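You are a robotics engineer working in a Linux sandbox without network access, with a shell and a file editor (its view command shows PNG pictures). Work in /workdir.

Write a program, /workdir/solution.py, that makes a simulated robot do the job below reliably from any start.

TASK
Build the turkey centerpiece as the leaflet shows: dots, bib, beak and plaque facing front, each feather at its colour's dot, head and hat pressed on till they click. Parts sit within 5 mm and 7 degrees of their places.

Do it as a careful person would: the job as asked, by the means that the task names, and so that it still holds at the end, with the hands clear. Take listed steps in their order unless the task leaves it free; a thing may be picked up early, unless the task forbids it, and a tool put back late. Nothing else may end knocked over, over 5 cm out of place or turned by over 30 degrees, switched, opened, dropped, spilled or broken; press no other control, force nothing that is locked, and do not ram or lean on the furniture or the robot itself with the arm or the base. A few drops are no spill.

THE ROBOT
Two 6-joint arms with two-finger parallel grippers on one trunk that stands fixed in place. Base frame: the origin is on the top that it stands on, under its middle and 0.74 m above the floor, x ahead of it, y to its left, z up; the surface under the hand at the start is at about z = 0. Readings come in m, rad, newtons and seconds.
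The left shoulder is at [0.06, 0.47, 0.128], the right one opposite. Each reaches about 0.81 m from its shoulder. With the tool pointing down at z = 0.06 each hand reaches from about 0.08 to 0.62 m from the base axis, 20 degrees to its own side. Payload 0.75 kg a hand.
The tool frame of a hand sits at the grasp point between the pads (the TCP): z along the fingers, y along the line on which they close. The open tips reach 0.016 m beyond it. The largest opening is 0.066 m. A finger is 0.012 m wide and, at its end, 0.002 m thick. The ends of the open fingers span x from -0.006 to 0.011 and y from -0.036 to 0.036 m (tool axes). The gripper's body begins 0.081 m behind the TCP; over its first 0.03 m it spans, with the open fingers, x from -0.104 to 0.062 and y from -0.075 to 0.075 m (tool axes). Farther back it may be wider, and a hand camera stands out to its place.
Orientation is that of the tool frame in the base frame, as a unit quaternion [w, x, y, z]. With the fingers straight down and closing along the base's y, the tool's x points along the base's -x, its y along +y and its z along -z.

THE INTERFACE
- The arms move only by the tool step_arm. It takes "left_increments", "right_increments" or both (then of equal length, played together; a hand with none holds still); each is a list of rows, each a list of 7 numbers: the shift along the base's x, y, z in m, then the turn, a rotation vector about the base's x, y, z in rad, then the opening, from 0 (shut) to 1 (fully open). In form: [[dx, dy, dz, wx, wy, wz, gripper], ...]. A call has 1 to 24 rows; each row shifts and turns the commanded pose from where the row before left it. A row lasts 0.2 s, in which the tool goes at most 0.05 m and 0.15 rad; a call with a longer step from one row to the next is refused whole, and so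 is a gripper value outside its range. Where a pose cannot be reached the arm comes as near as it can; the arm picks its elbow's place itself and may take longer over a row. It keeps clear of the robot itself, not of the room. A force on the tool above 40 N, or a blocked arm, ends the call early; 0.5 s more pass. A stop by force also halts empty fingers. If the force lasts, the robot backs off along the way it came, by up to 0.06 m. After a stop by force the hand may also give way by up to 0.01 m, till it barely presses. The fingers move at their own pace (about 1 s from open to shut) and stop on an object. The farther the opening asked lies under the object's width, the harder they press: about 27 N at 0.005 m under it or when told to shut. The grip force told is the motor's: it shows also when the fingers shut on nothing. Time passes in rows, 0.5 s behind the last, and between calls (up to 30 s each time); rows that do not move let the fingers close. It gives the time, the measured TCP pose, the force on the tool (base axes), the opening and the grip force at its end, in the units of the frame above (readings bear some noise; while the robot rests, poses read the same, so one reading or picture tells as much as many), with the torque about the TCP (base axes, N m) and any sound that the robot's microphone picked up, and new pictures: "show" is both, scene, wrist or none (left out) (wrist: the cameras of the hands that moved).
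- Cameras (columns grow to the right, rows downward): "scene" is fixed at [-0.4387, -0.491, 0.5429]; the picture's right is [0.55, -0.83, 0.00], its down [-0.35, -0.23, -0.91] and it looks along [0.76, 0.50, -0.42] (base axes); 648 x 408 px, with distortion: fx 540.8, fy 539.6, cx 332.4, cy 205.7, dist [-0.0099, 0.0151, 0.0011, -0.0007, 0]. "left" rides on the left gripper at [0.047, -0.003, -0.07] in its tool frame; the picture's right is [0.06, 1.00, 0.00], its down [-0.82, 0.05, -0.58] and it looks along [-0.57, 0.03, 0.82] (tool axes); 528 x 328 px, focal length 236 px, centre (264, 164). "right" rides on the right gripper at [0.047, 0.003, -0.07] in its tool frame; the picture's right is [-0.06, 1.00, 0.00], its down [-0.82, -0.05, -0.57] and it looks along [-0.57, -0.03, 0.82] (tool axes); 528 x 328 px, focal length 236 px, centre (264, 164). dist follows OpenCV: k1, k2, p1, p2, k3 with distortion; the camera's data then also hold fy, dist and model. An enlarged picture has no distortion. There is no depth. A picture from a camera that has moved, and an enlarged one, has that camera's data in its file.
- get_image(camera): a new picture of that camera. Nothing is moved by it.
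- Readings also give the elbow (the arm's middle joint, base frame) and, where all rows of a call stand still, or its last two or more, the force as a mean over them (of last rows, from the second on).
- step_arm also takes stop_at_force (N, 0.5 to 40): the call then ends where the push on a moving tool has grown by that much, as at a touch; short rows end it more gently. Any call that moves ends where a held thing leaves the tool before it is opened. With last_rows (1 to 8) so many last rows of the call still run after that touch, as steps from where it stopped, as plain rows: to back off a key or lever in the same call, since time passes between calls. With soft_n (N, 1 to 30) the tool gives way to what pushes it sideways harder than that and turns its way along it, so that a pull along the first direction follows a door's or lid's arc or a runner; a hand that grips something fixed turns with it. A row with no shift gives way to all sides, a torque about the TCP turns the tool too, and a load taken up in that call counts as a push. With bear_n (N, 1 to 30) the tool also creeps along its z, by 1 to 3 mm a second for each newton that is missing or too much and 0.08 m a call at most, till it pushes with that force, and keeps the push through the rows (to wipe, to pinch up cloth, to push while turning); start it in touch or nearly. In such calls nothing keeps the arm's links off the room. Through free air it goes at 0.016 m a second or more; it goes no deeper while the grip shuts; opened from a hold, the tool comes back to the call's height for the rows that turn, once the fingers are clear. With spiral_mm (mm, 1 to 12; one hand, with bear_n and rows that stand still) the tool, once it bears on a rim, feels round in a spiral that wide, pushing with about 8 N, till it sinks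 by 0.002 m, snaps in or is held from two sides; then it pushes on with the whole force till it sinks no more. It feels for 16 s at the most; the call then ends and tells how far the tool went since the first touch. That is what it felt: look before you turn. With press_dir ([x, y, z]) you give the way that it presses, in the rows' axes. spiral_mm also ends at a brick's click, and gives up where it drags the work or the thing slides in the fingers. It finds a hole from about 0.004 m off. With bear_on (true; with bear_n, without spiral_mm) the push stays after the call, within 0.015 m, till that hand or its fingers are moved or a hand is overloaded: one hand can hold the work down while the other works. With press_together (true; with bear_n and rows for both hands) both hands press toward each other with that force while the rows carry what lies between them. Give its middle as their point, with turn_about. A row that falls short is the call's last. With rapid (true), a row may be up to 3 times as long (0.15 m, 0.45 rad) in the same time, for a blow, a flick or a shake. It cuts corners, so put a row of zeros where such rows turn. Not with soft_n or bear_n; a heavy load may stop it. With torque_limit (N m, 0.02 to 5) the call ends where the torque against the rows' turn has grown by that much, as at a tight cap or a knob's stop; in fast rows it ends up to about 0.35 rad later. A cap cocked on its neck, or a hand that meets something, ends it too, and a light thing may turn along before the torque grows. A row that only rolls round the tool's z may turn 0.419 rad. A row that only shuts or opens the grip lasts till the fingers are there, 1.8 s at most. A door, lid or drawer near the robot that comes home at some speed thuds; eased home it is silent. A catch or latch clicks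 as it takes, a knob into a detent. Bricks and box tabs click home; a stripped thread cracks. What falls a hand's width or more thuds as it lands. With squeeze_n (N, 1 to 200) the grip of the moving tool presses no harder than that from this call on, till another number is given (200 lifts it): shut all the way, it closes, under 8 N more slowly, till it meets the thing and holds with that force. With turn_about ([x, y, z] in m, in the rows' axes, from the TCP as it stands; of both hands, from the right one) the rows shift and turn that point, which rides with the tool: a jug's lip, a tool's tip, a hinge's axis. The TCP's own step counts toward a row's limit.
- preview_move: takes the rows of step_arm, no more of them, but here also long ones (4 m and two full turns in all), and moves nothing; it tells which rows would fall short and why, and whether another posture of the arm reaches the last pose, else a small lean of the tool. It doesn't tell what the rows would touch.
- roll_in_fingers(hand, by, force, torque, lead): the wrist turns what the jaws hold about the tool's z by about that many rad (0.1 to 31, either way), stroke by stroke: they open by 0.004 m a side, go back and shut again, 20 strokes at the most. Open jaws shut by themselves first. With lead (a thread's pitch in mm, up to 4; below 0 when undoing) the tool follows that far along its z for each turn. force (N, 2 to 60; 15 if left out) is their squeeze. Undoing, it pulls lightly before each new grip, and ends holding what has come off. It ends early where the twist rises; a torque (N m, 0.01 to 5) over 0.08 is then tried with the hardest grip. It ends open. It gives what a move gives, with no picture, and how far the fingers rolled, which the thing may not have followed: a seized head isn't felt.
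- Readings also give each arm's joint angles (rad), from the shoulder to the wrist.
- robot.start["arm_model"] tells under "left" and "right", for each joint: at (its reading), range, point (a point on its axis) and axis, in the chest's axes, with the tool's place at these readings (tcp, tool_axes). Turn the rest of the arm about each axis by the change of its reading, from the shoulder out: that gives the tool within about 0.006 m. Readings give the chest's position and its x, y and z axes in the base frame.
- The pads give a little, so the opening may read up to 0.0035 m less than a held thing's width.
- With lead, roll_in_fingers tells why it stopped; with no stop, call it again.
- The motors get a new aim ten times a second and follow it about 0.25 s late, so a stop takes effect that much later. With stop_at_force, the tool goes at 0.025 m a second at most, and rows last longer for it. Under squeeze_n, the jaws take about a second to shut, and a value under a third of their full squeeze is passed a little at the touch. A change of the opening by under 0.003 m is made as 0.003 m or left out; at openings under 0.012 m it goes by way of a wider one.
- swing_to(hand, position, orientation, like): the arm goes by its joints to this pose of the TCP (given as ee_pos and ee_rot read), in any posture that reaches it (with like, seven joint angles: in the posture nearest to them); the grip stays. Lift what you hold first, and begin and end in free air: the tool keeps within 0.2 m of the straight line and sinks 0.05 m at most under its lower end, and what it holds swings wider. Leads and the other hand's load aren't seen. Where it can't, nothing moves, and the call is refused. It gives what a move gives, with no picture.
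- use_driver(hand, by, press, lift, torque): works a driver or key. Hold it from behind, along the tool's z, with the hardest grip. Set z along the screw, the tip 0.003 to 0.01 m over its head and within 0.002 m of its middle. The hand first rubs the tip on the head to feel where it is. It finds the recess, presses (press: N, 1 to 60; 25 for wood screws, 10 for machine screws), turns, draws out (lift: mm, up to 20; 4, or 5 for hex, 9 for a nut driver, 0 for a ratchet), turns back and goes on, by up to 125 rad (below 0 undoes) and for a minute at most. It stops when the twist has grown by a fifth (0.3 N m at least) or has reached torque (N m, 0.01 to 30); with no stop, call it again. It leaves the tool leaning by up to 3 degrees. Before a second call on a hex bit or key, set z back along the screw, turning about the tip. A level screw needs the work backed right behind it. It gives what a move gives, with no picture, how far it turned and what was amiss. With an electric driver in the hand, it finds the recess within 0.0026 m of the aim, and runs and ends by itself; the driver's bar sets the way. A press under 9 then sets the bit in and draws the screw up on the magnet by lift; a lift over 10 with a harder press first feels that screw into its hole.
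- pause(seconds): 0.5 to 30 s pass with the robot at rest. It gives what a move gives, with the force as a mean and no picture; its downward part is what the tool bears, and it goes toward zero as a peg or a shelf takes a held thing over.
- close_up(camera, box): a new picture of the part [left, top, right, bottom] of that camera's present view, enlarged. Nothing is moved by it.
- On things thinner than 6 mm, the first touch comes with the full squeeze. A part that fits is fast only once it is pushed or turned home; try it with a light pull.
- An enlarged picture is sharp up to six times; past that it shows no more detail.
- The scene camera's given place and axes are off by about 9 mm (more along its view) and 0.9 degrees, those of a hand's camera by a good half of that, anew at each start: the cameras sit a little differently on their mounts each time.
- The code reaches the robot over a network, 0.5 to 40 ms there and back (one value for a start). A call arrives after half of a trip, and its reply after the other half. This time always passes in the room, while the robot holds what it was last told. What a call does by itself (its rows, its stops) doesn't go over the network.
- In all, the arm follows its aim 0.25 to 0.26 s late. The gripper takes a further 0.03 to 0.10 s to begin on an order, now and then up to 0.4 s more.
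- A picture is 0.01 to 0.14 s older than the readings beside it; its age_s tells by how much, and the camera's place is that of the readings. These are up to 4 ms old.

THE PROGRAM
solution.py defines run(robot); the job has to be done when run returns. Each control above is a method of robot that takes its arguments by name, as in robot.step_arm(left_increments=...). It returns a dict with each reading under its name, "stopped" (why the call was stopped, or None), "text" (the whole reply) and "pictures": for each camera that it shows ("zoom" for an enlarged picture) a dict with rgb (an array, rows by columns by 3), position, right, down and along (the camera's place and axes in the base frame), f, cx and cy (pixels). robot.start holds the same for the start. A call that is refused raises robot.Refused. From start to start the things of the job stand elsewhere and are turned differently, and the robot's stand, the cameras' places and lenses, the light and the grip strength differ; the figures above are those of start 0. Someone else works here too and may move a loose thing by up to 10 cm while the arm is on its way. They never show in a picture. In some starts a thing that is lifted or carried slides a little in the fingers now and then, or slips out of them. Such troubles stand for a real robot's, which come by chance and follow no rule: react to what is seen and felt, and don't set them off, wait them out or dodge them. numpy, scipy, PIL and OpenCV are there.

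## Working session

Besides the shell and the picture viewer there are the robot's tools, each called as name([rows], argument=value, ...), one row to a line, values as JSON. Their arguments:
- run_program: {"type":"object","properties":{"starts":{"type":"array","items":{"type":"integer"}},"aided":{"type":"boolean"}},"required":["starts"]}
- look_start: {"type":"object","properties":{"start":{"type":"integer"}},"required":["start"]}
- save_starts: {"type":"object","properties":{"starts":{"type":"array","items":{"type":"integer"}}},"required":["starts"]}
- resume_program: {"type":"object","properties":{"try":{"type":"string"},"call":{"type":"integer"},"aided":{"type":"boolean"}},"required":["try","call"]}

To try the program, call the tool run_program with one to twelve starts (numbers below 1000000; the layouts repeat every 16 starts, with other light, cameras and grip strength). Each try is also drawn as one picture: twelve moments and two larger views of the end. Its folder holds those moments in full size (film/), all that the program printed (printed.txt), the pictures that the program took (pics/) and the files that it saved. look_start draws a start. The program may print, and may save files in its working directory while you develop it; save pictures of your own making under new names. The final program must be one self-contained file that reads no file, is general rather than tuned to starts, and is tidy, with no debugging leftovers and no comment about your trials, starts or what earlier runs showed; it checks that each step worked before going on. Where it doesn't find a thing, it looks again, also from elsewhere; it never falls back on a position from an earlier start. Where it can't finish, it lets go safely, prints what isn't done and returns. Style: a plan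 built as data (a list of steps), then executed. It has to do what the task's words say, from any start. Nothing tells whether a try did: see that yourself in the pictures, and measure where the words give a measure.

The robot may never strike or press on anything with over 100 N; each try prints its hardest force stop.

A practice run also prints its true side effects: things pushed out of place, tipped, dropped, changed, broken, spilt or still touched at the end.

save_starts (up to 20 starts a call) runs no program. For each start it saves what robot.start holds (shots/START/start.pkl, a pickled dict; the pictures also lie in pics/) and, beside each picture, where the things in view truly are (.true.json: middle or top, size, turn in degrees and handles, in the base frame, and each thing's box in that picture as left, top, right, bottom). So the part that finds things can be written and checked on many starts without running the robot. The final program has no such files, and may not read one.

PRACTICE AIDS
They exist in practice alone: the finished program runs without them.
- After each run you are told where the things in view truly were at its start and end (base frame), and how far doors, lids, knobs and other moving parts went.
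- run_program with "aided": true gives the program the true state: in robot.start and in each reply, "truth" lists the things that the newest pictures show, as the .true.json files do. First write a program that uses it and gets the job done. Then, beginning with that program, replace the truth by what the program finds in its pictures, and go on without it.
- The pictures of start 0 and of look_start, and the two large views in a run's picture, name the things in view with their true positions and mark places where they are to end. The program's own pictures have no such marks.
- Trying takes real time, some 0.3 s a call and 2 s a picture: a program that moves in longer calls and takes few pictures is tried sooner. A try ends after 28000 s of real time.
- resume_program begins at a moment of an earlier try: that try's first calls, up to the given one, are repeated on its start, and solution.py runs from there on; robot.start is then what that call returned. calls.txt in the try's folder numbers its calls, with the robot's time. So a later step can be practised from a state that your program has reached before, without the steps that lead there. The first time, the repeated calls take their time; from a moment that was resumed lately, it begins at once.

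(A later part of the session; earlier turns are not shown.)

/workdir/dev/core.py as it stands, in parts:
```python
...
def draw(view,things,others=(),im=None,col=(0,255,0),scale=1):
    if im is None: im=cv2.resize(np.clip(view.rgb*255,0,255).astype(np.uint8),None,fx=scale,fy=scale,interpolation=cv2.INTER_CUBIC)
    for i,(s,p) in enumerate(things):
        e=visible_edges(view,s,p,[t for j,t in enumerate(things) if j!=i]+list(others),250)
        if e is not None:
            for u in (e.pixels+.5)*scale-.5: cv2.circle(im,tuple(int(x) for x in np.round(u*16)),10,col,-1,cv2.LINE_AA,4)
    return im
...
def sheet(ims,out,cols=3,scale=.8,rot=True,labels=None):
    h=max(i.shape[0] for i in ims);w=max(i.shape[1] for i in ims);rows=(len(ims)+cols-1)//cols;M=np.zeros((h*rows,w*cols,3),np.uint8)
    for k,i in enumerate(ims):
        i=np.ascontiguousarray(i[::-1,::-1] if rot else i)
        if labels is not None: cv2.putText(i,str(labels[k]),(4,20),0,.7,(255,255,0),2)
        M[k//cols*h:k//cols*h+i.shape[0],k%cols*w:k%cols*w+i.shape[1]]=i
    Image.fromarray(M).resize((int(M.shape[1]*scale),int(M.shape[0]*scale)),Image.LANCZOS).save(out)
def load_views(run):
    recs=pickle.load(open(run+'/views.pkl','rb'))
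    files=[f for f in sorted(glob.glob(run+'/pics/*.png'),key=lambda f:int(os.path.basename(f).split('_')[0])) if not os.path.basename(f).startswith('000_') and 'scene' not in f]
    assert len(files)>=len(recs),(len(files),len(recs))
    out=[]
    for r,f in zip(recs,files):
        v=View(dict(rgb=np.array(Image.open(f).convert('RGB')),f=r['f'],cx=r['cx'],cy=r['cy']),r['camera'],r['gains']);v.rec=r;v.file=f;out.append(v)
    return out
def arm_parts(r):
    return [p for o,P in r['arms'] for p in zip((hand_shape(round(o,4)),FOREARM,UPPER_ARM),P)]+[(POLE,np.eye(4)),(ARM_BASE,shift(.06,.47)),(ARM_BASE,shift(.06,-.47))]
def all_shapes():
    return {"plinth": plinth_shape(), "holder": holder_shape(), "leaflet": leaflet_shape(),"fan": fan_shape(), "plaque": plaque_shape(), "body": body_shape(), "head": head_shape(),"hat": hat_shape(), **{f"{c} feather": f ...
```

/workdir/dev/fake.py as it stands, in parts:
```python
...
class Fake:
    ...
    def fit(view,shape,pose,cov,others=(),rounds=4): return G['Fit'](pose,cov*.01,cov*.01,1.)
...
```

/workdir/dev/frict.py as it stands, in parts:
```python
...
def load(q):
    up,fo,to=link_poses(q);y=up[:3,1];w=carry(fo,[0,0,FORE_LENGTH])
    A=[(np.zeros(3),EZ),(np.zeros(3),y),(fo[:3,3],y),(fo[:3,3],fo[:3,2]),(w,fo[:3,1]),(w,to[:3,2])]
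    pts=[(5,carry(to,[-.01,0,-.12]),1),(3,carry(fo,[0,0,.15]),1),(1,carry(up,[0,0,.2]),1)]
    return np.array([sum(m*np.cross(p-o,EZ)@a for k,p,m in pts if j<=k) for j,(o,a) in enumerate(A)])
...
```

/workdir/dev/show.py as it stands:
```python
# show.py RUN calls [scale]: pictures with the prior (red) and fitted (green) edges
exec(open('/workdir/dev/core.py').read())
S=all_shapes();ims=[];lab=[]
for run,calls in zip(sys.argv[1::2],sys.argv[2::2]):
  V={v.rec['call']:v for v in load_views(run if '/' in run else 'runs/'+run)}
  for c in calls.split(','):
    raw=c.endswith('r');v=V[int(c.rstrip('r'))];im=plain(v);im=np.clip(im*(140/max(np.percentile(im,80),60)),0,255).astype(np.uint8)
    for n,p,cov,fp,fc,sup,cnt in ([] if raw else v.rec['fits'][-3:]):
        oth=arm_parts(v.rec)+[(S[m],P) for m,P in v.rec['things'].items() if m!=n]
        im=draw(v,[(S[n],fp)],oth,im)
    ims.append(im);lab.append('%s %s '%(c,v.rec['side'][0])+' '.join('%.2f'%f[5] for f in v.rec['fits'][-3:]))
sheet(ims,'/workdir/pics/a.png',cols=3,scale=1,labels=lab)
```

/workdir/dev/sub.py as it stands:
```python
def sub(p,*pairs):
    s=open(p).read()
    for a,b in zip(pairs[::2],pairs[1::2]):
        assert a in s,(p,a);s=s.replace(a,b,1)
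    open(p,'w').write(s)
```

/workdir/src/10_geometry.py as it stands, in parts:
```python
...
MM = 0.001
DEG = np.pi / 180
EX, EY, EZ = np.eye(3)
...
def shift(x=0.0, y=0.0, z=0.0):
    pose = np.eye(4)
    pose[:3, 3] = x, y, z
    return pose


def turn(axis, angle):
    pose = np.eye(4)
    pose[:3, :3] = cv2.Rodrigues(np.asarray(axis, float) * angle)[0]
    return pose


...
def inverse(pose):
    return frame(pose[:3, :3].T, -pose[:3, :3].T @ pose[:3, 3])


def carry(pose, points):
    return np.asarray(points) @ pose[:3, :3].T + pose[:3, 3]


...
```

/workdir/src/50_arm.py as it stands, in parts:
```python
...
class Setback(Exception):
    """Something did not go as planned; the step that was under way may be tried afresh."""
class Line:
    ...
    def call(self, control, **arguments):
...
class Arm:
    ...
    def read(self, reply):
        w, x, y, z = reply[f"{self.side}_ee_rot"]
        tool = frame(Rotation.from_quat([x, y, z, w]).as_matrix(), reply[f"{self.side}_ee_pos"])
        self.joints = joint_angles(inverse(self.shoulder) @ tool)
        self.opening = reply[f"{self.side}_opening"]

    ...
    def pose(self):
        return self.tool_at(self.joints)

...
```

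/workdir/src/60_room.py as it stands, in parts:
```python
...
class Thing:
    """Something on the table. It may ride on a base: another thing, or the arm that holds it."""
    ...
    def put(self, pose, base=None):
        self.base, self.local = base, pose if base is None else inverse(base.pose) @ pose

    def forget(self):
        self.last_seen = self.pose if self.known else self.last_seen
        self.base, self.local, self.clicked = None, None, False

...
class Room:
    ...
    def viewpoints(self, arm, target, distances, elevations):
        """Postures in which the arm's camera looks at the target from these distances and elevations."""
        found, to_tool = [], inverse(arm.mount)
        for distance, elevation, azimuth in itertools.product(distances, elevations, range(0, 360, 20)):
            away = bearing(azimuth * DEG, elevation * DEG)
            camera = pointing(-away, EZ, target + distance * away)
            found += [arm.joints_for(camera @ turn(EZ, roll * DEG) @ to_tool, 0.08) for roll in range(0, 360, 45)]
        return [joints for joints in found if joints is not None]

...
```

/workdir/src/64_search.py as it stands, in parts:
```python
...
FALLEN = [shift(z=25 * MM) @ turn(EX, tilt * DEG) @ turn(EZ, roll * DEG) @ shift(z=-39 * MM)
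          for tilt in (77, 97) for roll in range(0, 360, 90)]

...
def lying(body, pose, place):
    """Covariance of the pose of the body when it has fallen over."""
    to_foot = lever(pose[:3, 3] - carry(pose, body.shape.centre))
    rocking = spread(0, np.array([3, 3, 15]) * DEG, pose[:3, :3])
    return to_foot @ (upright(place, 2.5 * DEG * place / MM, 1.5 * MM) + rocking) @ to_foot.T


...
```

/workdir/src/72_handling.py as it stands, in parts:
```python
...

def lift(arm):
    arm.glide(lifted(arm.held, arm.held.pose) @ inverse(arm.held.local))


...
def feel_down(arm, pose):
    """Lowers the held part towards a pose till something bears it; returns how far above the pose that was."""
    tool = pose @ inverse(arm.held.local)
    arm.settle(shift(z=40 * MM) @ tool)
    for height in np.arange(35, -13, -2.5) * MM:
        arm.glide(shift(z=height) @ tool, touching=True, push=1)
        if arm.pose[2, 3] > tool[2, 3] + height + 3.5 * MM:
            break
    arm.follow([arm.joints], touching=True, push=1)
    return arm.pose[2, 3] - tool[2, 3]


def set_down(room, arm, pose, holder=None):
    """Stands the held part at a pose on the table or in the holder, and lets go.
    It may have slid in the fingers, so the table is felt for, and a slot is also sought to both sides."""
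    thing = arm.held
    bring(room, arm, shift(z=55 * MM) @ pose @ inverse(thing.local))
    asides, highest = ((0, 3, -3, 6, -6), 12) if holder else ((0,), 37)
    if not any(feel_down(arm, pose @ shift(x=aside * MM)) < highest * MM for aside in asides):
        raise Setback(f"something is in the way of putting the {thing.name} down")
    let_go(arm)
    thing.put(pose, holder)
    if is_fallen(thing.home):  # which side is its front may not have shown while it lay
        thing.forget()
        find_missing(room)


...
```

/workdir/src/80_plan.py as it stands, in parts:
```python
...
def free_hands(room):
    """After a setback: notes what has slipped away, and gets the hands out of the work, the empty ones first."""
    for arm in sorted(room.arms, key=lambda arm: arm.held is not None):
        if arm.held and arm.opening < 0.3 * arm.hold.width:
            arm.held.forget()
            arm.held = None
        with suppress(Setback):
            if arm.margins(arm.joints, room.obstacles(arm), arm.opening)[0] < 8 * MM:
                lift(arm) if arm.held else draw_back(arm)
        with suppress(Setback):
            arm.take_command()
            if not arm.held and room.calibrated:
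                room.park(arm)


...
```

```bash
cd /workdir && python3 - <<'E'
exec(open('/workdir/dev/sub.py').read())
sub('src/72_handling.py','''    asides, highest = ((0, 3, -3, 6, -6), 12) if holder else ((0,), 37)
    if not any(feel_down(arm, pose @ shift(x=aside * MM)) < highest * MM for aside in asides):
        raise Setback(f"something is in the way of putting the {thing.name} down")
''','''    if holder is None:
        feel_down(arm, pose)
    elif not any(feel_down(arm, pose @ shift(x=aside * MM)) < 12 * MM for aside in (0, 3, -3, 6, -6)):
        raise Setback(f"the {thing.name} does not go back into the holder")
''','''np.arange(35, -13, -2.5)''','''np.arange(35, -20, -2.5)''')
sub('src/80_plan.py','''        if arm.held and arm.opening < 0.3 * arm.hold.width:
            arm.held.forget()
            arm.held = None
''','''        if arm.held and arm.opening < 1.5 * MM:
            arm.held.forget()
            arm.held = None
        elif arm.held and not arm.grips:  # it has slid down, and the fingers have caught it by its top
            top = carry(arm.held.pose, arm.held.shape.points)[:, 2].max()
            arm.held.put(shift(z=arm.pose[2, 3] - top) @ arm.held.pose, arm)
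''')
E
./build.sh dev/hooks.py dev/full.py dev/topple.py
```

```text
(no output)
```

run_program(starts=[7], aided=true)

```text
start 7: the program ran to its end; ended at 1233 s after 563 calls; force stops 0; side effects: none; picture: runs/042_start7/film.png
truly, at the start (base frame, m): turkey plinth middle [0.359, 0.048, 0.016], turned 80.0 degrees; tail fan middle [0.485, -0.281, 0.041], turned -57.0 degrees; purple feather middle [0.326, 0.332, 0.066], turned -87.0 degrees; red feather middle [0.238, 0.296, 0.066], turned -87.0 degrees; orange feather middle [0.231, 0.419, 0.066], turned -87.0 degrees; yellow feather middle [0.329, 0.27, 0.066], turned -87.0 degrees; green feather middle [0.241, 0.234, 0.066], turned -87.0 degrees; teal feather middle [0.322, 0.394, 0.066], turned -87.0 degrees; pink feather middle [0.234, 0.357, 0.066], turned -87.0 degrees; thanks plaque middle [0.097, -0.174, 0.018], turned -94.0 degrees; turkey head middle [0.395, -0.252, 0.021], turned -8.0 degrees; pilgrim hat middle [0.313, -0.361, 0.014], turned -98.0 degrees; feather holder middle [0.281, 0.329, 0.013], turned -87.0 degrees; turkey leaflet middle [0.62, 0.316, 0.133], turned -88.0 degrees; yellow tempera bottle middle [0.685, -0.45, 0.071], turned 0.0 degrees; brown tempera bottle middle [0.705, -0.54, 0.071], turned 0.0 degrees
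truly, at the end (base frame, m): turkey plinth middle [0.315, 0.05, 0.016], turned 37.0 degrees; tail fan middle [0.452, -0.32, 0.009], turned -48.0 degrees; purple feather middle [0.326, 0.332, 0.066], turned -87.0 degrees; red feather middle [0.238, 0.296, 0.066], turned -87.0 degrees; orange feather middle [0.231, 0.419, 0.066], turned -87.0 degrees; yellow feather middle [0.329, 0.27, 0.066], turned -87.0 degrees; green feather middle [0.241, 0.234, 0.066], turned -87.0 degrees; teal feather middle [0.322, 0.394, 0.066], turned -87.0 degrees; pink feather middle [0.234, 0.357, 0.066], turned -87.0 degrees; turkey body middle [0.413, -0.192, 0.023], turned -48.0 degrees; thanks plaque middle [0.097, -0.174, 0.018], turned -94.0 degrees; turkey head middle [0.34, -0.116, 0.021], turned -44.0 degrees; feather holder middle [0.281, 0.329, 0.013], turned -87.0 degrees; turkey leaflet middle [0.62, 0.316, 0.133], turned -88.0 degrees; yellow tempera bottle middle [0.685, -0.45, 0.071], turned 0.0 degrees; brown tempera bottle middle [0.705, -0.54, 0.071], turned 0.0 degrees
toppled body [438, -130, 45] y-137.0 t0
  found tilt 0 body [438, -130, 45] y-137.0 t0
  held body [437, -130, 74] y-137.0 t0 believed yaw -137
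Setback at 'topple': the body is not where it was.
  found tilt 78 body [503, -180, 26] y-129.0 t77
Setback at 'right': the right arm was stopped: stopped in row 6 (right hand): the held thing left the tool; the commanded pose is now the measured one.
  found tilt 77 body [504, -165, 24] y-134.0 t97
Setback at 'right': the body is not where it was.
  found tilt 76 body [519, -155, 28] y-119.0 t86
Setback at 'right': the body is not where it was.
Setback at 'right': the body is nowhere to be seen.
Setback at 'right': the body is nowhere to be seen.
  found tilt 89 body [519, -155, 28] y-119.0 t86
Setback at 'right': the right arm was stopped: stopped in row 21 (right hand): the held thing left the tool; the commanded pose is now the measured one.
Not done: right; back; topple; body
```

```bash
cd /workdir && cut -c1-200 runs/042_start7/dev.txt | sed -n '14,110p'
```

```text
[140]    recheck sup 0.94 [-0.3 -0.2 -0.1 -0.1  0.1  0.1] lean 0.4/0
[142]  took plinth left lean 0 op 33.6
[150]    plinth sup 1.00 [1.5 0.5 6.2]
[150] == topple t 330 cpu 25
[155]    recheck sup 0.71 [-1.9  2.7 -0.7  0.2  0.1 -0.3] lean 0.3/0
[157]    recheck sup 0.68 [ 0.3  0.2  0.4 -0.1 -0.2 -0.1] lean 0.2/0
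[160]  took body right lean 0 op 54.2
[166] == right t 365 cpu 25
[169]  identify body [ 0.44 -0.13] True sup 0.81
[172]    recheck sup 0.82 [-1.8 -1.3 -0.6  0.1  0.1  0.2] lean 0.1/0
[174]    recheck sup 0.74 [ 0.3  0.5  0.1  0.1 -0.1 -0.1] lean 0.2/0
[176]  took body right lean 10 op 52.5
[178] == back t 382 cpu 26
[178]  put back body
[179]  bring body n 6 z 54 tilt 0
[202]    felt 0.9 [-5.2, -5.6, -3.2] body [439, -130, 47] y-137.0 t0
[205]  set down [ 0.44 -0.13]
[205] == topple t 420 cpu 26
[207] !! SETBACK in recheck : the body is not where it was
[217]  identify body [ 0.44 -0.13] False sup 0.17
[220]  fallen? [ 0.44 -0.13] True body [503, -180, 26] y-129.0 t77
[220] == right t 450 cpu 29
[224]    recheck sup 0.72 [-0.8 -0.8  2.6 -0.   0.8 -0.1] lean 77.2/77
[226]    recheck sup 0.67 [-0.  -0.1 -0.   0.1 -0.  -0.1] lean 77.1/77
[228]  took body right lean 20 op 54.2
[229] !! SETBACK in do : the right arm was stopped: stopped in row 6 (right hand): the held thing left the tool; the commanded pose is now the measured one
[231]  put back body
[233]  bring body n 39 z 51 tilt 18
[250]    felt 11.9 [-4.6, -1.5, -1.0] body [505, -165, 24] y-133.0 t95
[260]  identify body [ 0.5  -0.18] False sup 0.21
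[263]  fallen? [ 0.5  -0.18] True body [519, -155, 28] y-119.0 t86
[263]  set down [ 0.5  -0.18]
[265] !! SETBACK in recheck : the body is not where it was
[277]  identify body [ 0.55 -0.18] False sup 0.18
[280]  fallen? [ 0.55 -0.18] True body [519, -155, 28] y-119.0 t86
[283] !! SETBACK in recheck : the body is not where it was
[295]  identify body [ 0.55 -0.18] False sup 0.18
[302]  fallen? [ 0.55 -0.18] False body [519, -155, 28] y-119.0 t86
[332]  identify body [ 0.52 -0.16] False sup 0.23
[341]  fallen? [ 0.52 -0.16] False body [519, -155, 28] y-119.0 t86
[349]  identify body [ 0.7  -0.53] False sup 0.03
[355]  fallen? [ 0.7  -0.53] False body [519, -155, 28] y-119.0 t86
[363]  identify body [ 0.67 -0.44] False sup 0.17
[370]  fallen? [ 0.67 -0.44] False body [519, -155, 28] y-119.0 t86
[379]  identify body [ 0.73 -0.36] False sup 0.06
[386]  fallen? [ 0.73 -0.36] False body [519, -155, 28] y-119.0 t86
[405] !! SETBACK in do : the body is nowhere to be seen
[417]  identify body [ 0.55 -0.18] False sup 0.22
[424]  fallen? [ 0.55 -0.18] False body [519, -155, 28] y-119.0 t86
[453]  identify body [ 0.52 -0.16] False sup 0.20
[461]  fallen? [ 0.52 -0.16] False body [519, -155, 28] y-119.0 t86
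[469]  identify body [ 0.69 -0.45] False sup 0.06
[475]  fallen? [ 0.69 -0.45] False body [519, -155, 28] y-119.0 t86
[484]  identify body [ 0.73 -0.54] False sup 0.13
[492]  fallen? [ 0.73 -0.54] False body [519, -155, 28] y-119.0 t86
[498]  identify body [ 0.7  -0.37] False sup 0.05
[506]  fallen? [ 0.7  -0.37] False body [519, -155, 28] y-119.0 t86
[530] !! SETBACK in do : the body is nowhere to be seen
[540]  identify body [ 0.55 -0.18] False sup 0.32
[543]  fallen? [ 0.55 -0.18] True body [519, -155, 28] y-119.0 t86
[547]    recheck sup 0.76 [  0.8  -1.3  -1.4  16.5 -11.    1.2] lean 87.5/86
[550]    recheck sup 0.87 [-0.   1.1  0.4  2.3 -0.2 -0.1] lean 86.2/86
[556]  took body right lean 40 op 48.9
[559] !! SETBACK in set_down : the right arm was stopped: stopped in row 21 (right hand): the held thing left the tool; the commanded pose is now the measured one
[563] == take the hands away t 1233 cpu 79
[563] cpu 79 s, wall 834 s
```

View /workdir/runs/042_start7/film.png

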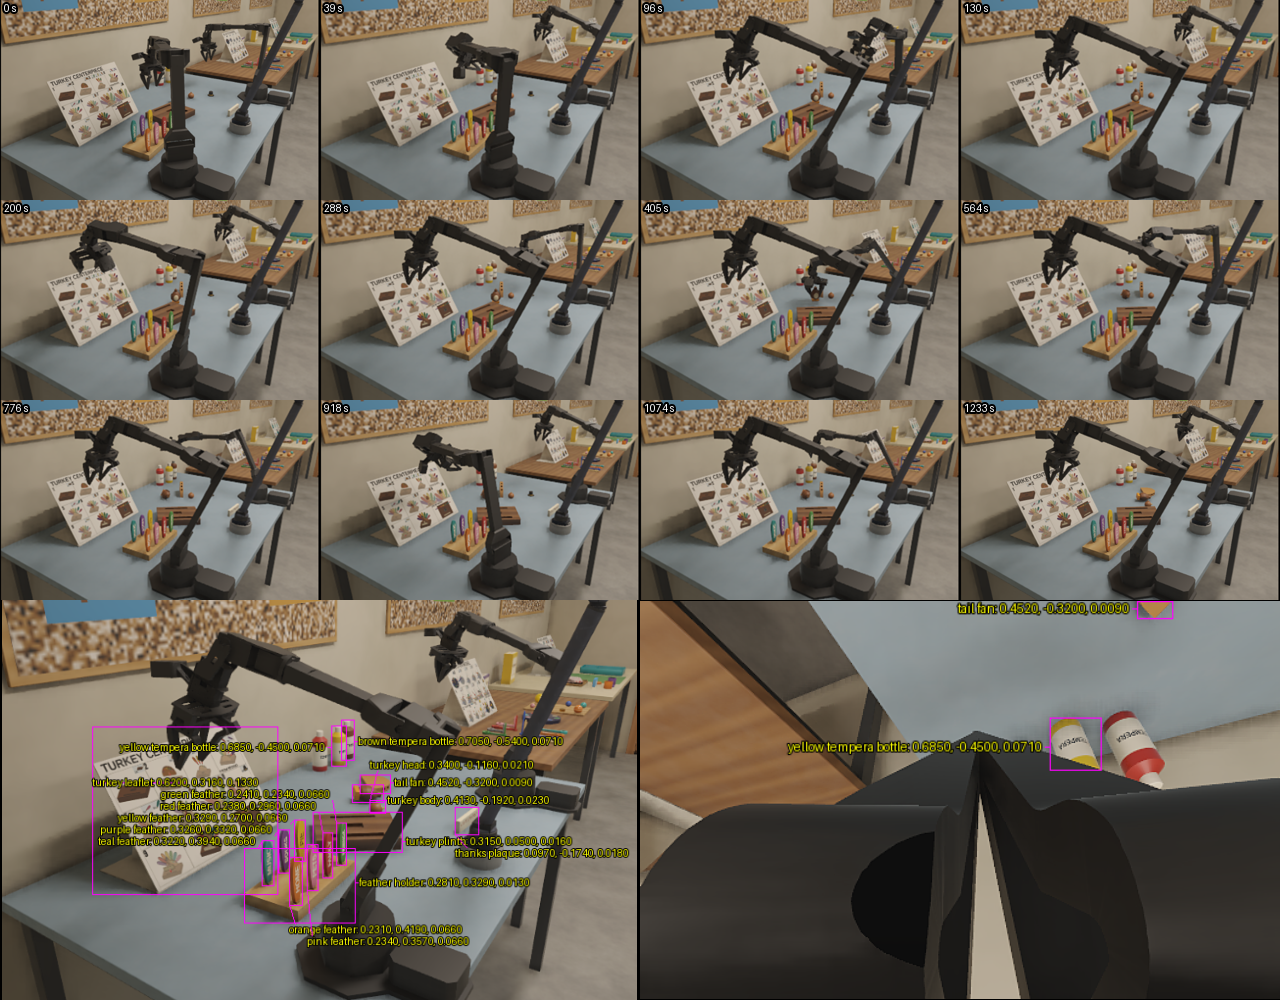

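```bash
cd /workdir && python3 - <<'E'
import pickle
log,truth=pickle.load(open('runs/042_start7/log.pkl','rb'))
for j in [*range(226,254),*range(553,563)]:
    n,a,r=log[j]
    if n in('close_up','get_image'): continue
    print(j+1,n,len(a.get('right_increments',[])),r.get('right_ee_pos'),r.get('right_opening'),r.get('right_ft_force'),(r.get('stopped') or '')[:20],r.get('heard'),[ (t['name'][-4:],t['centre'],t['tilt']) for t in r.get('truth',[]) or [] if 'body' in t['name'] or j>550 and ('fan' in t['name'] or 'head' in t['name'])])
E
python3 dev/show.py 042_start7 263,265,283,543,547,550
```

```text
227 step_arm 6 [0.5037, -0.1758, 0.0292] 0.0655 [-0.1, 0.4, -0.5]  None [('body', [0.503, -0.18, 0.026], 77)]
228 step_arm 3 [0.5042, -0.1757, 0.0287] 0.0542 [1.2, 2.6, 0.6]  None [('body', [0.504, -0.179, 0.027], 77)]
229 step_arm 7 [0.5046, -0.1753, 0.0641] 0.0033 [-0.8, 0.0, -2.4] stopped in row 6 (ri None [('body', [0.507, -0.17, 0.026], 86)]
230 swing_to 0 [0.5044, -0.1754, 0.0639] 0.0 [1.0, 1.2, 0.0]  None [('body', [0.504, -0.165, 0.024], 97)]
231 swing_to 0 [0.5045, -0.1756, 0.0642] 0.0 [0.9, -0.7, -0.4]  None [('body', [0.504, -0.165, 0.024], 97)]
232 step_arm 24 [0.54, -0.2129, 0.1018] 0.0 [-12.6, -5.6, -2.2]  None [('body', [0.504, -0.165, 0.024], 97)]
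233 step_arm 18 [0.5139, -0.1935, 0.1003] 0.0 [8.8, 4.9, 0.5]  None [('body', [0.504, -0.165, 0.024], 97)]
234 step_arm 5 [0.5114, -0.1943, 0.0854] 0.0 [-6.9, -2.7, -2.3]  None [('body', [0.504, -0.165, 0.024], 97)]
235 step_arm 4 [0.5138, -0.1931, 0.0843] 0.0 [8.5, 5.0, -0.5]  None [('body', [0.504, -0.165, 0.024], 97)]
236 step_arm 4 [0.5136, -0.1943, 0.0869] 0.0 [4.7, 2.3, 0.4]  None [('body', [0.504, -0.165, 0.024], 97)]
237 step_arm 4 [0.5138, -0.194, 0.0855] 0.0 [6.6, 2.1, 0.5]  None [('body', [0.504, -0.165, 0.024], 97)]
238 step_arm 4 [0.5123, -0.1949, 0.0768] 0.0 [-0.2, -0.4, -0.8]  None [('body', [0.504, -0.165, 0.024], 97)]
239 step_arm 4 [0.5127, -0.1951, 0.0756] 0.0 [2.6, 1.1, -0.5]  None [('body', [0.504, -0.165, 0.024], 97)]
240 step_arm 4 [0.5128, -0.1946, 0.0728] 0.0 [-1.8, -1.0, -0.3]  None [('body', [0.504, -0.165, 0.024], 97)]
241 step_arm 4 [0.5137, -0.1945, 0.0729] 0.0 [-2.6, -1.3, -0.7]  None [('body', [0.504, -0.165, 0.024], 97)]
242 step_arm 4 [0.5137, -0.1946, 0.0725] 0.0 [-4.2, -2.1, -0.2]  None [('body', [0.504, -0.165, 0.024], 97)]
243 step_arm 4 [0.5137, -0.1944, 0.0653] 0.0 [8.5, 4.2, 0.6]  None [('body', [0.504, -0.165, 0.024], 97)]
244 step_arm 4 [0.5127, -0.1949, 0.0635] 0.0 [2.3, 2.1, -0.8]  None [('body', [0.504, -0.165, 0.024], 97)]
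245 step_arm 4 [0.5139, -0.1946, 0.0601] 0.0 [5.3, 2.0, -1.2]  None [('body', [0.504, -0.165, 0.024], 97)]
246 step_arm 4 [0.5132, -0.1949, 0.0596] 0.0 [-5.3, -2.6, -1.8]  None [('body', [0.504, -0.165, 0.024], 97)]
247 step_arm 4 [0.5134, -0.1948, 0.0595] 0.0 [-8.4, -3.6, 0.1]  None [('body', [0.504, -0.165, 0.024], 97)]
248 step_arm 4 [0.5154, -0.1956, 0.0586] 0.0 [-1.6, -1.4, 4.1]  None [('body', [0.505, -0.165, 0.024], 95)]
249 step_arm 4 [0.5178, -0.1993, 0.0572] 0.0 [-0.8, -1.5, 2.7]  None [('body', [0.507, -0.167, 0.025], 89)]
250 step_arm 4 [0.5167, -0.1997, 0.0571] 0.0 [-4.6, -1.5, -1.0]  None [('body', [0.505, -0.165, 0.024], 95)]
251 step_arm 3 [0.5176, -0.2004, 0.0582] 0.066 [-1.3, -1.7, 0.4]  None [('body', [0.519, -0.155, 0.028], 86)]
252 step_arm 6 [0.5191, -0.2063, 0.0777] 0.066 [-5.6, -1.3, -2.5]  None [('body', [0.519, -0.155, 0.028], 86)]
253 step_arm 9 [0.5267, -0.2149, 0.1173] 0.066 [9.3, 3.8, 1.1]  None [('body', [0.519, -0.155, 0.028], 86)]
254 step_arm 11 [0.4539, -0.1474, 0.2108] 0.066 [6.8, 5.5, 2.3]  None [('body', [0.519, -0.155, 0.028], 86)]
554 step_arm 4 [0.5164, -0.1476, 0.0277] 0.066 [-0.7, -0.3, -0.3]  None [(' fan', [0.485, -0.281, 0.041], 0), ('body', [0.519, -0.155, 0.028], 86), ('head', [0.395, -0.252, 0.021], 0)]
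555 step_arm 4 [0.5165, -0.1481, 0.0275] 0.066 [4.1, 6.3, -0.7]  None [(' fan', [0.485, -0.281, 0.041], 0), ('body', [0.519, -0.155, 0.028], 86), ('head', [0.395, -0.252, 0.021], 0)]
556 step_arm 3 [0.5166, -0.1482, 0.0276] 0.0489 [3.2, 3.7, 0.3]  None [(' fan', [0.485, -0.281, 0.041], 0), ('body', [0.519, -0.155, 0.028], 86), ('head', [0.395, -0.252, 0.021], 0)]
557 step_arm 7 [0.5157, -0.1496, 0.056] 0.0489 [-2.0, -1.3, -2.3]  None [(' fan', [0.485, -0.281, 0.041], 0), ('body', [0.518, -0.156, 0.056], 86), ('head', [0.395, -0.252, 0.021], 0)]
558 step_arm 24 [0.5468, -0.1939, 0.0914] 0.0489 [-9.6, -2.6, -0.2]  None [(' fan', [0.485, -0.281, 0.041], 0), ('body', [0.548, -0.194, 0.094], 0), ('head', [0.395, -0.252, 0.021], 0)]
559 step_arm 24 [0.4753, -0.1507, 0.0967] 0.0 [-1.5, -1.5, -0.4] stopped in row 21 (r None [(' fan', [0.452, -0.32, 0.009], 90), ('body', [0.408, -0.187, 0.024], 98), ('head', [0.359, -0.168, 0.018], 111)]
560 swing_to 0 [0.4753, -0.1507, 0.0967] 0.0 [-1.2, -0.8, -0.7]  None [(' fan', [0.452, -0.32, 0.009], 90), ('body', [0.415, -0.194, 0.024], 97), ('head', [0.305, -0.11, 0.02], 88)]
561 swing_to 0 [0.4759, -0.1507, 0.0967] 0.0 [6.6, 3.4, 0.8]  None [(' fan', [0.452, -0.32, 0.009], 90), ('body', [0.413, -0.192, 0.023], 97), ('head', [0.375, -0.147, 0.017], 126)]
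562 step_arm 24 [0.3907, -0.5132, 0.319] 0.0 [5.3, -0.1, 4.9]  None [(' fan', [0.452, -0.32, 0.009], 90), ('body', [0.413, -0.192, 0.023], 97), ('head', [0.34, -0.116, 0.021], 0)]
563 step_arm 5 [0.3525, -0.5432, 0.3351] 0.0 [1.1, -0.1, 0.4]  None [(' fan', [0.452, -0.32, 0.009], 90), ('body', [0.413, -0.192, 0.023], 97), ('head', [0.34, -0.116, 0.021], 0)]
```

```bash
cd /workdir && python3 - <<'E'
exec(open('/workdir/dev/core.py').read())
np.set_printoptions(precision=3,suppress=True,linewidth=200)
log,truth=pickle.load(open('runs/042_start7/log.pkl','rb'))
for c in (557,558):
    p=np.array(log[c-1][2]['right_ee_pos']);print(c,log[c-1][2]['right_joint angles'],log[c-1][2]['right_ee_rot'])
    rows=np.array(log[c][1]['right_increments']);print(np.c_[p+np.cumsum(rows[:,:3],0),rows[:,3:6]][::2])
print(log[558][2]['right_joint angles'],log[558][2]['right_ee_rot'])
E
```

```text
557 [0.873, 0.653, 0.0, 1.414, -0.988, 1.035, -1.044] [0.017, 0.855, -0.315, 0.412]
[[ 0.518 -0.15   0.065  0.016 -0.01  -0.004]
 [ 0.52  -0.15   0.071  0.063  0.032 -0.029]
 [ 0.523 -0.151  0.077  0.063  0.032 -0.029]
 [ 0.526 -0.153  0.083  0.063  0.032 -0.029]
 [ 0.53  -0.155  0.088  0.063  0.032 -0.029]
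 [ 0.533 -0.159  0.093  0.063  0.032 -0.029]
 [ 0.534 -0.166  0.091  0.054  0.045 -0.029]
 [ 0.537 -0.171  0.094  0.063  0.033 -0.03 ]
 [ 0.541 -0.177  0.097  0.063  0.033 -0.03 ]
 [ 0.544 -0.183  0.098  0.063  0.033 -0.03 ]
 [ 0.546 -0.19   0.082  0.052  0.059 -0.031]
 [ 0.548 -0.197  0.082  0.063  0.033 -0.032]]
558 [0.321, 0.543, 0.0, 1.393, 0.723, 0.962, -1.485] [0.267, -0.626, 0.705, 0.199]
[[ 0.545 -0.195  0.091 -0.003  0.001  0.064]
 [ 0.539 -0.196  0.09  -0.003  0.001  0.065]
 [ 0.529 -0.19   0.09  -0.003  0.001  0.065]
 [ 0.521 -0.185  0.089 -0.002  0.     0.046]
 [ 0.512 -0.18   0.089 -0.001  0.     0.033]
 [ 0.501 -0.175  0.099  0.004 -0.013  0.022]
 [ 0.492 -0.169  0.101 -0.     0.     0.012]
 [ 0.484 -0.163  0.104  0.006 -0.005  0.008]
 [ 0.478 -0.158  0.103 -0.018 -0.002 -0.005]
 [ 0.474 -0.148  0.108 -0.044 -0.012 -0.007]
 [ 0.467 -0.145  0.103 -0.015  0.014 -0.009]
 [ 0.469 -0.149  0.104  0.03   0.008 -0.008]]
[0.466, 0.593, 0.0, 1.223, 0.532, 1.326, -1.672] [-0.145, 0.815, -0.52, -0.211]
```

View /workdir/pics/a.png

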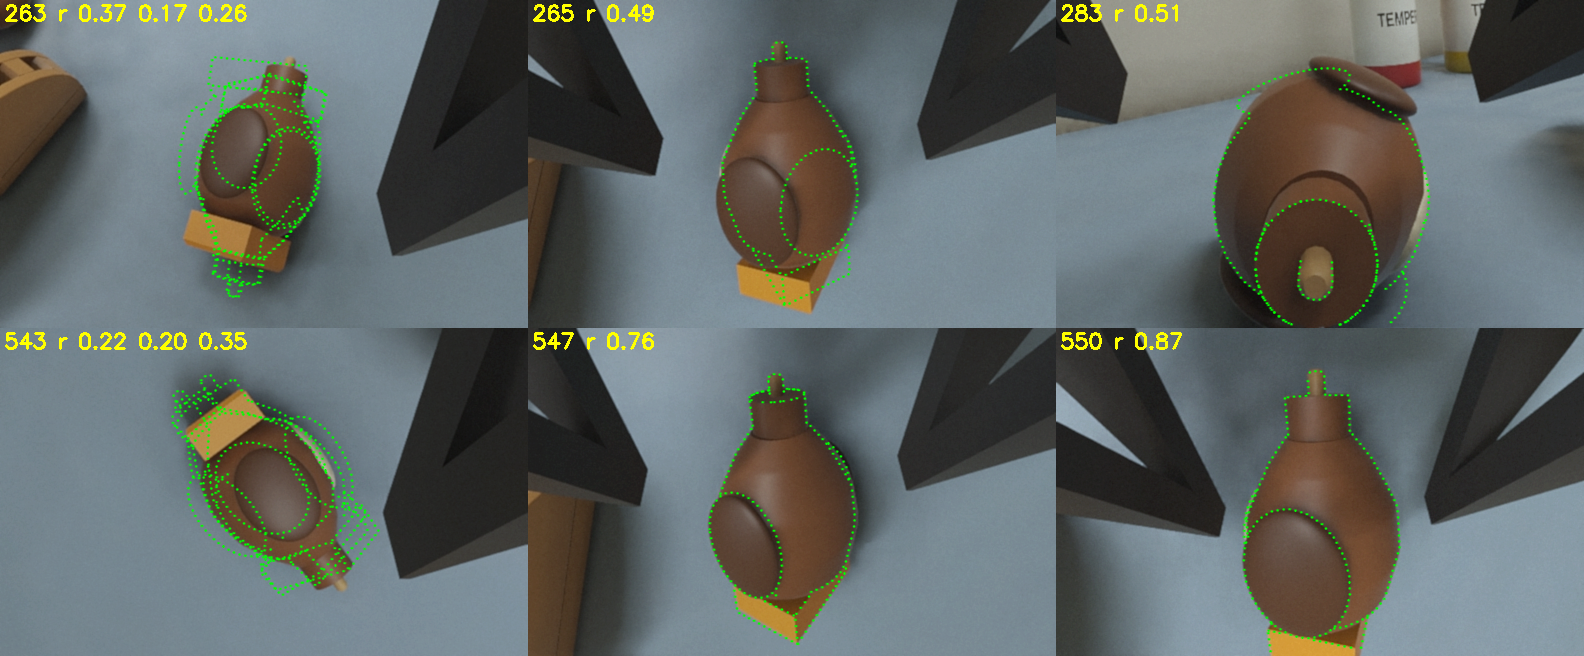

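```bash
cd /workdir && python3 - <<'E'
exec(open('/workdir/dev/sub.py').read())
sub('src/80_plan.py','''        if arm.held and arm.opening < 1.5 * MM:
''','''        arm.read(room.line.call("pause", seconds=0.5))
        if arm.held and arm.opening < 1.5 * MM:
''')
sub('src/64_search.py','''for roll in range(0, 360, 90)]''','''for roll in range(0, 360, 45)]''')
E
grep -n "pause\|def \|__getattr__" dev/fake.py | head -30
python3 - <<'E'
exec(open('/workdir/dev/core.py').read())
S=all_shapes();V={v.rec['call']:v for v in load_views('runs/042_start7')}
body=Thing('body',S['body'])
ims=[];lab=[]
for c in (220,263,280,299,302,338,341,543):
    if c not in V or len(V[c].rec['fits'])!=16: print(c,'skip');continue
    v=V[c];old=[shift(z=25*MM)@turn(EX,77*DEG)@shift(z=-39*MM)][0]
    guess=v.rec['fits'][0][1]@inverse(old);oth=arm_parts(v.rec)+[(S[m],P) for m,P in v.rec['things'].items() if m!='body']
    t=time.time();poses=[guess@turn(EZ,a)@r for a in(0,np.pi) for r in FALLEN]
    F=[fit(v,S['body'],p,lying(body,p,4*MM),oth) for p in poses];b=max(F,key=lambda f:f.support)
    print(c,'old %.2f'%max(f[5] for f in v.rec['fits']),'new',np.round(sorted(f.support for f in F)[-4:],2),'%.1fs'%(time.time()-t),carry(b.pose,S['body'].centre)*1000,np.degrees(np.arccos(b.pose[2,2])))
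    ims.append(draw(v,[(S['body'],b.pose)],oth));lab.append('%d %.2f'%(c,b.support))
sheet(ims,'/workdir/pics/a.png',cols=3,scale=.8,labels=lab)
E
```

```text
6:    def __init__(s,n):
9:    def step_arm(s,**a):
21:    def swing_to(s,hand,position,orientation):
23:    def get_image(s,camera): return dict(pictures=s.start['pictures'])
24:    def close_up(s,camera,box):
30:    def fit(view,shape,pose,cov,others=(),rounds=4): return G['Fit'](pose,cov*.01,cov*.01,1.)
32:    def find(room,t,views): t.put(G['true_pose'](t.name) if t.name in G['DEV']['truth'] else {'holder':G['shift'](.3,.36),'leaflet':G['shift'](.6,.3)@G['turn'](G['EZ'],-1.5)}.get(t.name,G['shift'](.1,-.3)))
220 old 0.74 new [0.55 0.61 0.64 0.74] 1.4s [ 502.08 -179.12   23.22] 77.77462481153056
263 old 0.67 new [0.69 0.74 0.79 0.87] 1.3s [ 516.14 -155.14   24.46] 88.89737853589949
280 old 0.62 new [0.71 0.76 0.8  0.88] 1.3s [ 517.01 -154.42   23.07] 87.44334435019546
299 skip
302 old 0.46 new [0.67 0.73 0.74 0.79] 1.4s [ 518.32 -157.23   22.63] 85.74234751391556
338 skip
341 old 0.48 new [0.67 0.75 0.76 0.79] 1.4s [ 516.08 -153.77   24.85] 88.29942407156611
543 old 0.62 new [0.62 0.66 0.78 0.81] 1.4s [ 516.63 -153.1    22.85] 86.71376892090076
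```

```bash
cd /workdir && sed -n 1,45p dev/fake.py | cut -c1-220; cat dev/fakeall.sh; cat dev/fuzz.py | cut -c1-200
```

```text
# kinematic stand-in for the robot: catches crashes before a real try
import pickle,sys,os,json,glob,numpy as np
sys.path.insert(0,'/workdir/dev');import kin0
class Fake:
    class Refused(Exception): pass
    def __init__(s,n):
        s.start=pickle.load(open(f'/workdir/shots/{n}/start.pkl','rb'));s.state=dict(s.start);s.g={}
        s.start['truth']=[t for f in glob.glob(f'/workdir/shots/{n}/pics/*.true.json') for t in json.load(open(f))['things']]
    def step_arm(s,**a):
        s.state["t"]=0
        for h in('left','right'):
            rows=a.get(h+'_increments')
            if rows is None: continue
            assert 0<len(rows)<=24
            R=kin0.qR(s.state[h+'_ee_rot']);p=np.array(s.state[h+'_ee_pos'])
            for r in rows:
                assert np.linalg.norm(r[:3])<=.05 and np.linalg.norm(r[3:6])<=.15 and 0<=r[6]<=1
                p=p+r[:3];R=kin0.Rv(r[3:6])@R
            s.state[h+'_ee_rot']=kin0.Rq(R);s.state[h+'_ee_pos']=list(p);s.state[h+'_opening']=.066*rows[-1][6] or max(0,s.state[h+'_opening']-.017) if rows[-1][6] or s.g.get(h) else s.state[h+'_opening'];s.g[h]=rows[-1]
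        return dict(s.state,heard='snap' if np.random.rand()<.05 else None)
    def swing_to(s,hand,position,orientation):
        s.state[hand+'_ee_pos']=position;s.state[hand+'_ee_rot']=orientation;return dict(s.state)
    def get_image(s,camera): return dict(pictures=s.start['pictures'])
    def close_up(s,camera,box):
        assert 0<=box[0]<box[2]<=528 and 0<=box[1]<box[3]<=328,box
        return dict(pictures=dict(zoom=s.start['pictures'][camera]))
if __name__=='__main__':
    D='/tmp/fake/'+sys.argv[1];os.makedirs(D,exist_ok=True);os.chdir(D);G={}
    exec(compile(open('/workdir/solution.py').read(),'solution.py','exec'),G)
    def fit(view,shape,pose,cov,others=(),rounds=4): return G['Fit'](pose,cov*.01,cov*.01,1.)
    G['LOAD_DROOP']=G['LOAD_DROOP']*0;G['fit']=fit;G['Room'].white_balance=lambda s,v:np.ones(3)
    def find(room,t,views): t.put(G['true_pose'](t.name) if t.name in G['DEV']['truth'] else {'holder':G['shift'](.3,.36),'leaflet':G['shift'](.6,.3)@G['turn'](G['EZ'],-1.5)}.get(t.name,G['shift'](.1,-.3)))
    G['find']=find;G['find_feathers']=lambda room,fs:[f.put(G['true_pose'](f.name) if f.name in G['DEV']['truth'] else room.things['holder'].pose@G['shift'](*G['HOLDER_SLOTS'][k],.006),room.things['holder']) for k,f in e
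    G['face_front']=lambda v,s,p,o,c:(p,False)
    G['run'](Fake(int(sys.argv[1])))
#!/bin/bash
# kinematic dry runs of all layouts, summarised
cd /workdir; seq ${1:-0} ${2:-15} | xargs -P2 -I{} sh -c 'python3 dev/fake.py {} > /tmp/fake_{}.out 2>&1'
for s in $(seq ${1:-0} ${2:-15}); do echo "$s: $(grep -h 'slide' /tmp/fake/$s/dev.txt | sed 's/.*slide//' | tr '\n' ';' | cut -c1-90) leans $(grep took /tmp/fake/$s/dev.txt | awk '{for(i=1;i<=NF;i++) if($i=="lean") printf "%s%s ",substr($(i-1),1,1),$(i+1)}') $(tail -1 /tmp/fake/$s/dev.txt)"; grep -hv '^BAD\|^The turkey\|click home' /tmp/fake_$s.out | cut -c1-130 | uniq -c | head -4; done
# fuzz.py SEED: the kinematic stand-in with random faults; only crashes matter
import sys,os,time,traceback,numpy as np
sys.path.insert(0,'/workdir/dev');from fake import Fake
seed=int(sys.argv[1]);rng=np.random.default_rng(seed);D='/tmp/fuzz/%d'%seed;os.makedirs(D,exist_ok=True);os.chdir(D);G={}
class Faulty(Fake):
    def step_arm(s,**a):
        u=rng.random()
        if u<.004: raise s.Refused('fuzz')
        if u<.016:
            (k,rows),=a.items();r=Fake.step_arm(s,**{k:rows[:rng.integers(len(rows))+1]});h=k.split('_')[0]
            if u<.011 and rows[0][6]==0: s.state[h+'_opening']=r[h+'_opening']=0.
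            return dict(r,stopped='fuzz')
        return Fake.step_arm(s,**a)
exec(compile(open('/workdir/solution.py').read(),'solution.py','exec'),G)
blind=[0]
def fit(view,shape,pose,cov,others=(),rounds=4):
    if rng.random()<.008: blind[0]=rng.integers(3,22)
    if blind[0]: blind[0]-=1;return G['Fit'](pose,cov,cov*100,0.)
    if rng.random()<.01: pose=G['nudge'](pose,rng.normal(size=6)*[.004,.004,.004,.05,.05,.05])
    return G['Fit'](pose,cov*.01,cov*.01,1.)
G['LOAD_DROOP']=G['LOAD_DROOP']*0;G['fit']=fit;G['Room'].white_balance=lambda s,v:np.ones(3)
def find(room,t,views):
    if rng.random()<.04: raise G['Setback']('fuzz: not found')
    if t.name=='plinth' and t.last_seen is not None: return t.put(G['level'](t.last_seen))
    t.put(G['true_pose'](t.name) if t.name in G['DEV']['truth'] else {'holder':G['shift'](.3,.36),'leaflet':G['shift'](.6,.3)@G['turn'](G['EZ'],-1.5)}.get(t.name,G['shift'](.1,-.3)))
G['find']=find;G['find_feathers']=lambda room,fs:[f.put(G['true_pose'](f.name) if f.name in G['DEV']['truth'] else room.things['holder'].pose@G['shift'](*G['HOLDER_SLOTS'][G['COLOURS'].index(f.name.sp
G['face_front']=lambda v,s,p,o,c:(p,False)
try: G['run'](Faulty(seed%16))
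except Exception: print('CRASH',traceback.format_exc()[-900:])
```

```bash
cd /workdir && python3 - <<'E'
exec(open('/workdir/dev/sub.py').read())
sub('src/80_plan.py','''        arm.read(room.line.call("pause", seconds=0.5))
        if arm.held and arm.opening < 1.5 * MM:
            arm.held.forget()
            arm.held = None
        elif arm.held and not arm.grips:  # it has slid down, and the fingers have caught it by its top
            top = carry(arm.held.pose, arm.held.shape.points)[:, 2].max()
            arm.held.put(shift(z=arm.pose[2, 3] - top) @ arm.held.pose, arm)
        with suppress(Setback):
''','''        with suppress(Setback):
            if arm.held:
                check_hold(arm)
''')
sub('src/72_handling.py','''def lift(arm):
''','''def check_hold(arm):
    """Lets the fingers finish shutting, and notes whether the held part has slipped away or now hangs by its top."""
    thing = arm.held
    arm.read(arm.line.call("pause", seconds=0.5))
    if arm.opening < 1.5 * MM:
        thing.forget()
        arm.held = None
    elif not arm.grips:
        top = carry(thing.pose, thing.shape.points)[:, 2].max()
        thing.put(shift(z=arm.pose[2, 3] - top) @ thing.pose, arm)


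def lift(arm):
''')
sub('dev/fake.py','''    def get_image(s''','''    def pause(s,seconds): return dict(s.state)
    def get_image(s''')
E
grep -n "def free_hands" -A14 src/80_plan.py; ./build.sh dev/hooks.py dev/full.py; time (for s in 1 2 3 4 5 6; do echo $s; done | xargs -P2 -I{} sh -c 'timeout 250 python3 dev/fuzz.py {} 2>&1 | tail -2 | cut -c1-200')
```

```text
64:def free_hands(room):
65-    """After a setback: notes what has slipped away, and gets the hands out of the work, the empty ones first."""
66-    for arm in sorted(room.arms, key=lambda arm: arm.held is not None):
67-        with suppress(Setback):
68-            if arm.held:
69-                check_hold(arm)
70-            if arm.margins(arm.joints, room.obstacles(arm), arm.opening)[0] < 8 * MM:
71-                lift(arm) if arm.held else draw_back(arm)
72-        with suppress(Setback):
73-            arm.take_command()
74-            if not arm.held and room.calibrated:
75-                room.park(arm)
76-
77-
78-def carry_out(room, step, done=()):
Not done: stand the body in the plinth; set the head on; press the head home; set the hat on; press the hat home; stand the plaque in the plinth; look the turkey over
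BAD **fan 318.2/41/0 **yel 271.8/39/0 **gre 285.7/39/-20 **ora 417.4/39/-11 **red 298.0/39/-40 **pur 270.3/39/-60 **tea 436.3/39/-40 **pin 428.1/39/-60 **bod 246.8/-30/0 **hea 260.9/46/0 **hat 412.0/0
Not done: turn the plinth to where both hands reach it; stand the fan in the plinth; put the yellow feather in at its dot; put the green feather in at its dot; put the orange feather in at its dot; pu
BAD **fan 182.2/98/0 **yel 298.0/65/0 **gre 299.7/65/-20 **ora 464.6/65/-20 **red 357.1/65/-40 **pur 338.1/65/-60 **tea 437.6/65/-40 **pin 420.4/65/-60 **bod 343.6/-21/0 **hea 191.4/161/0 **hat 325.6/
Not done: look the turkey over
BAD **fan 256.8/86/0 **yel 348.0/-46/0 **gre 263.7/-46/-20 **ora 420.0/-46/-20 **red 315.9/-46/-40 **pur 389.3/-46/-60 **tea 429.0/-46/-40 **pin 340.9/-46/-60 **bod 448.8/-51/0 **hea 400.3/74/0 **hat 
Not done: stand the body in the plinth; set the head on; press the head home; set the hat on; press the hat home; stand the plaque in the plinth; look the turkey over
BAD **fan 224.8/94/0 **yel 398.7/59/0 **gre 399.8/59/-20 **ora 559.3/59/-20 **red 440.9/59/-40 **pur 427.3/59/-60 **tea 546.8/59/-40 **pin 531.7/59/-60 **bod 263.2/-160/0 **hea 357.3/52/0 **hat 383.1/
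Not done: stand the body in the plinth; set the head on; press the head home; set the hat on; press the hat home; stand the plaque in the plinth; look the turkey over
BAD **fan 368.9/162/0 **yel 259.2/24/0 **gre 155.5/24/-20 **ora 393.5/24/-20 **red 303.3/24/-40 **pur 387.8/24/-60 **tea 291.7/24/-40 **pin 208.2/24/-60 **bod 180.2/-54/0 **hea 358.2/175/0 **hat 411.8
The turkey is built.
BAD **fan 359.4/85/0 **yel 271.3/-82/0 **gre 226.5/-82/-20 **ora 421.3/-82/-20 **red 309.5/-82/-40 **pur 327.7/-82/-60 **tea 393.0/-82/-40 **pin 340.2/-82/-60 **bod 254.1/-26/0 **hea 333.2/110/0 **hat
real	2m17.010s
user	3m49.693s
sys	0m18.969s
```

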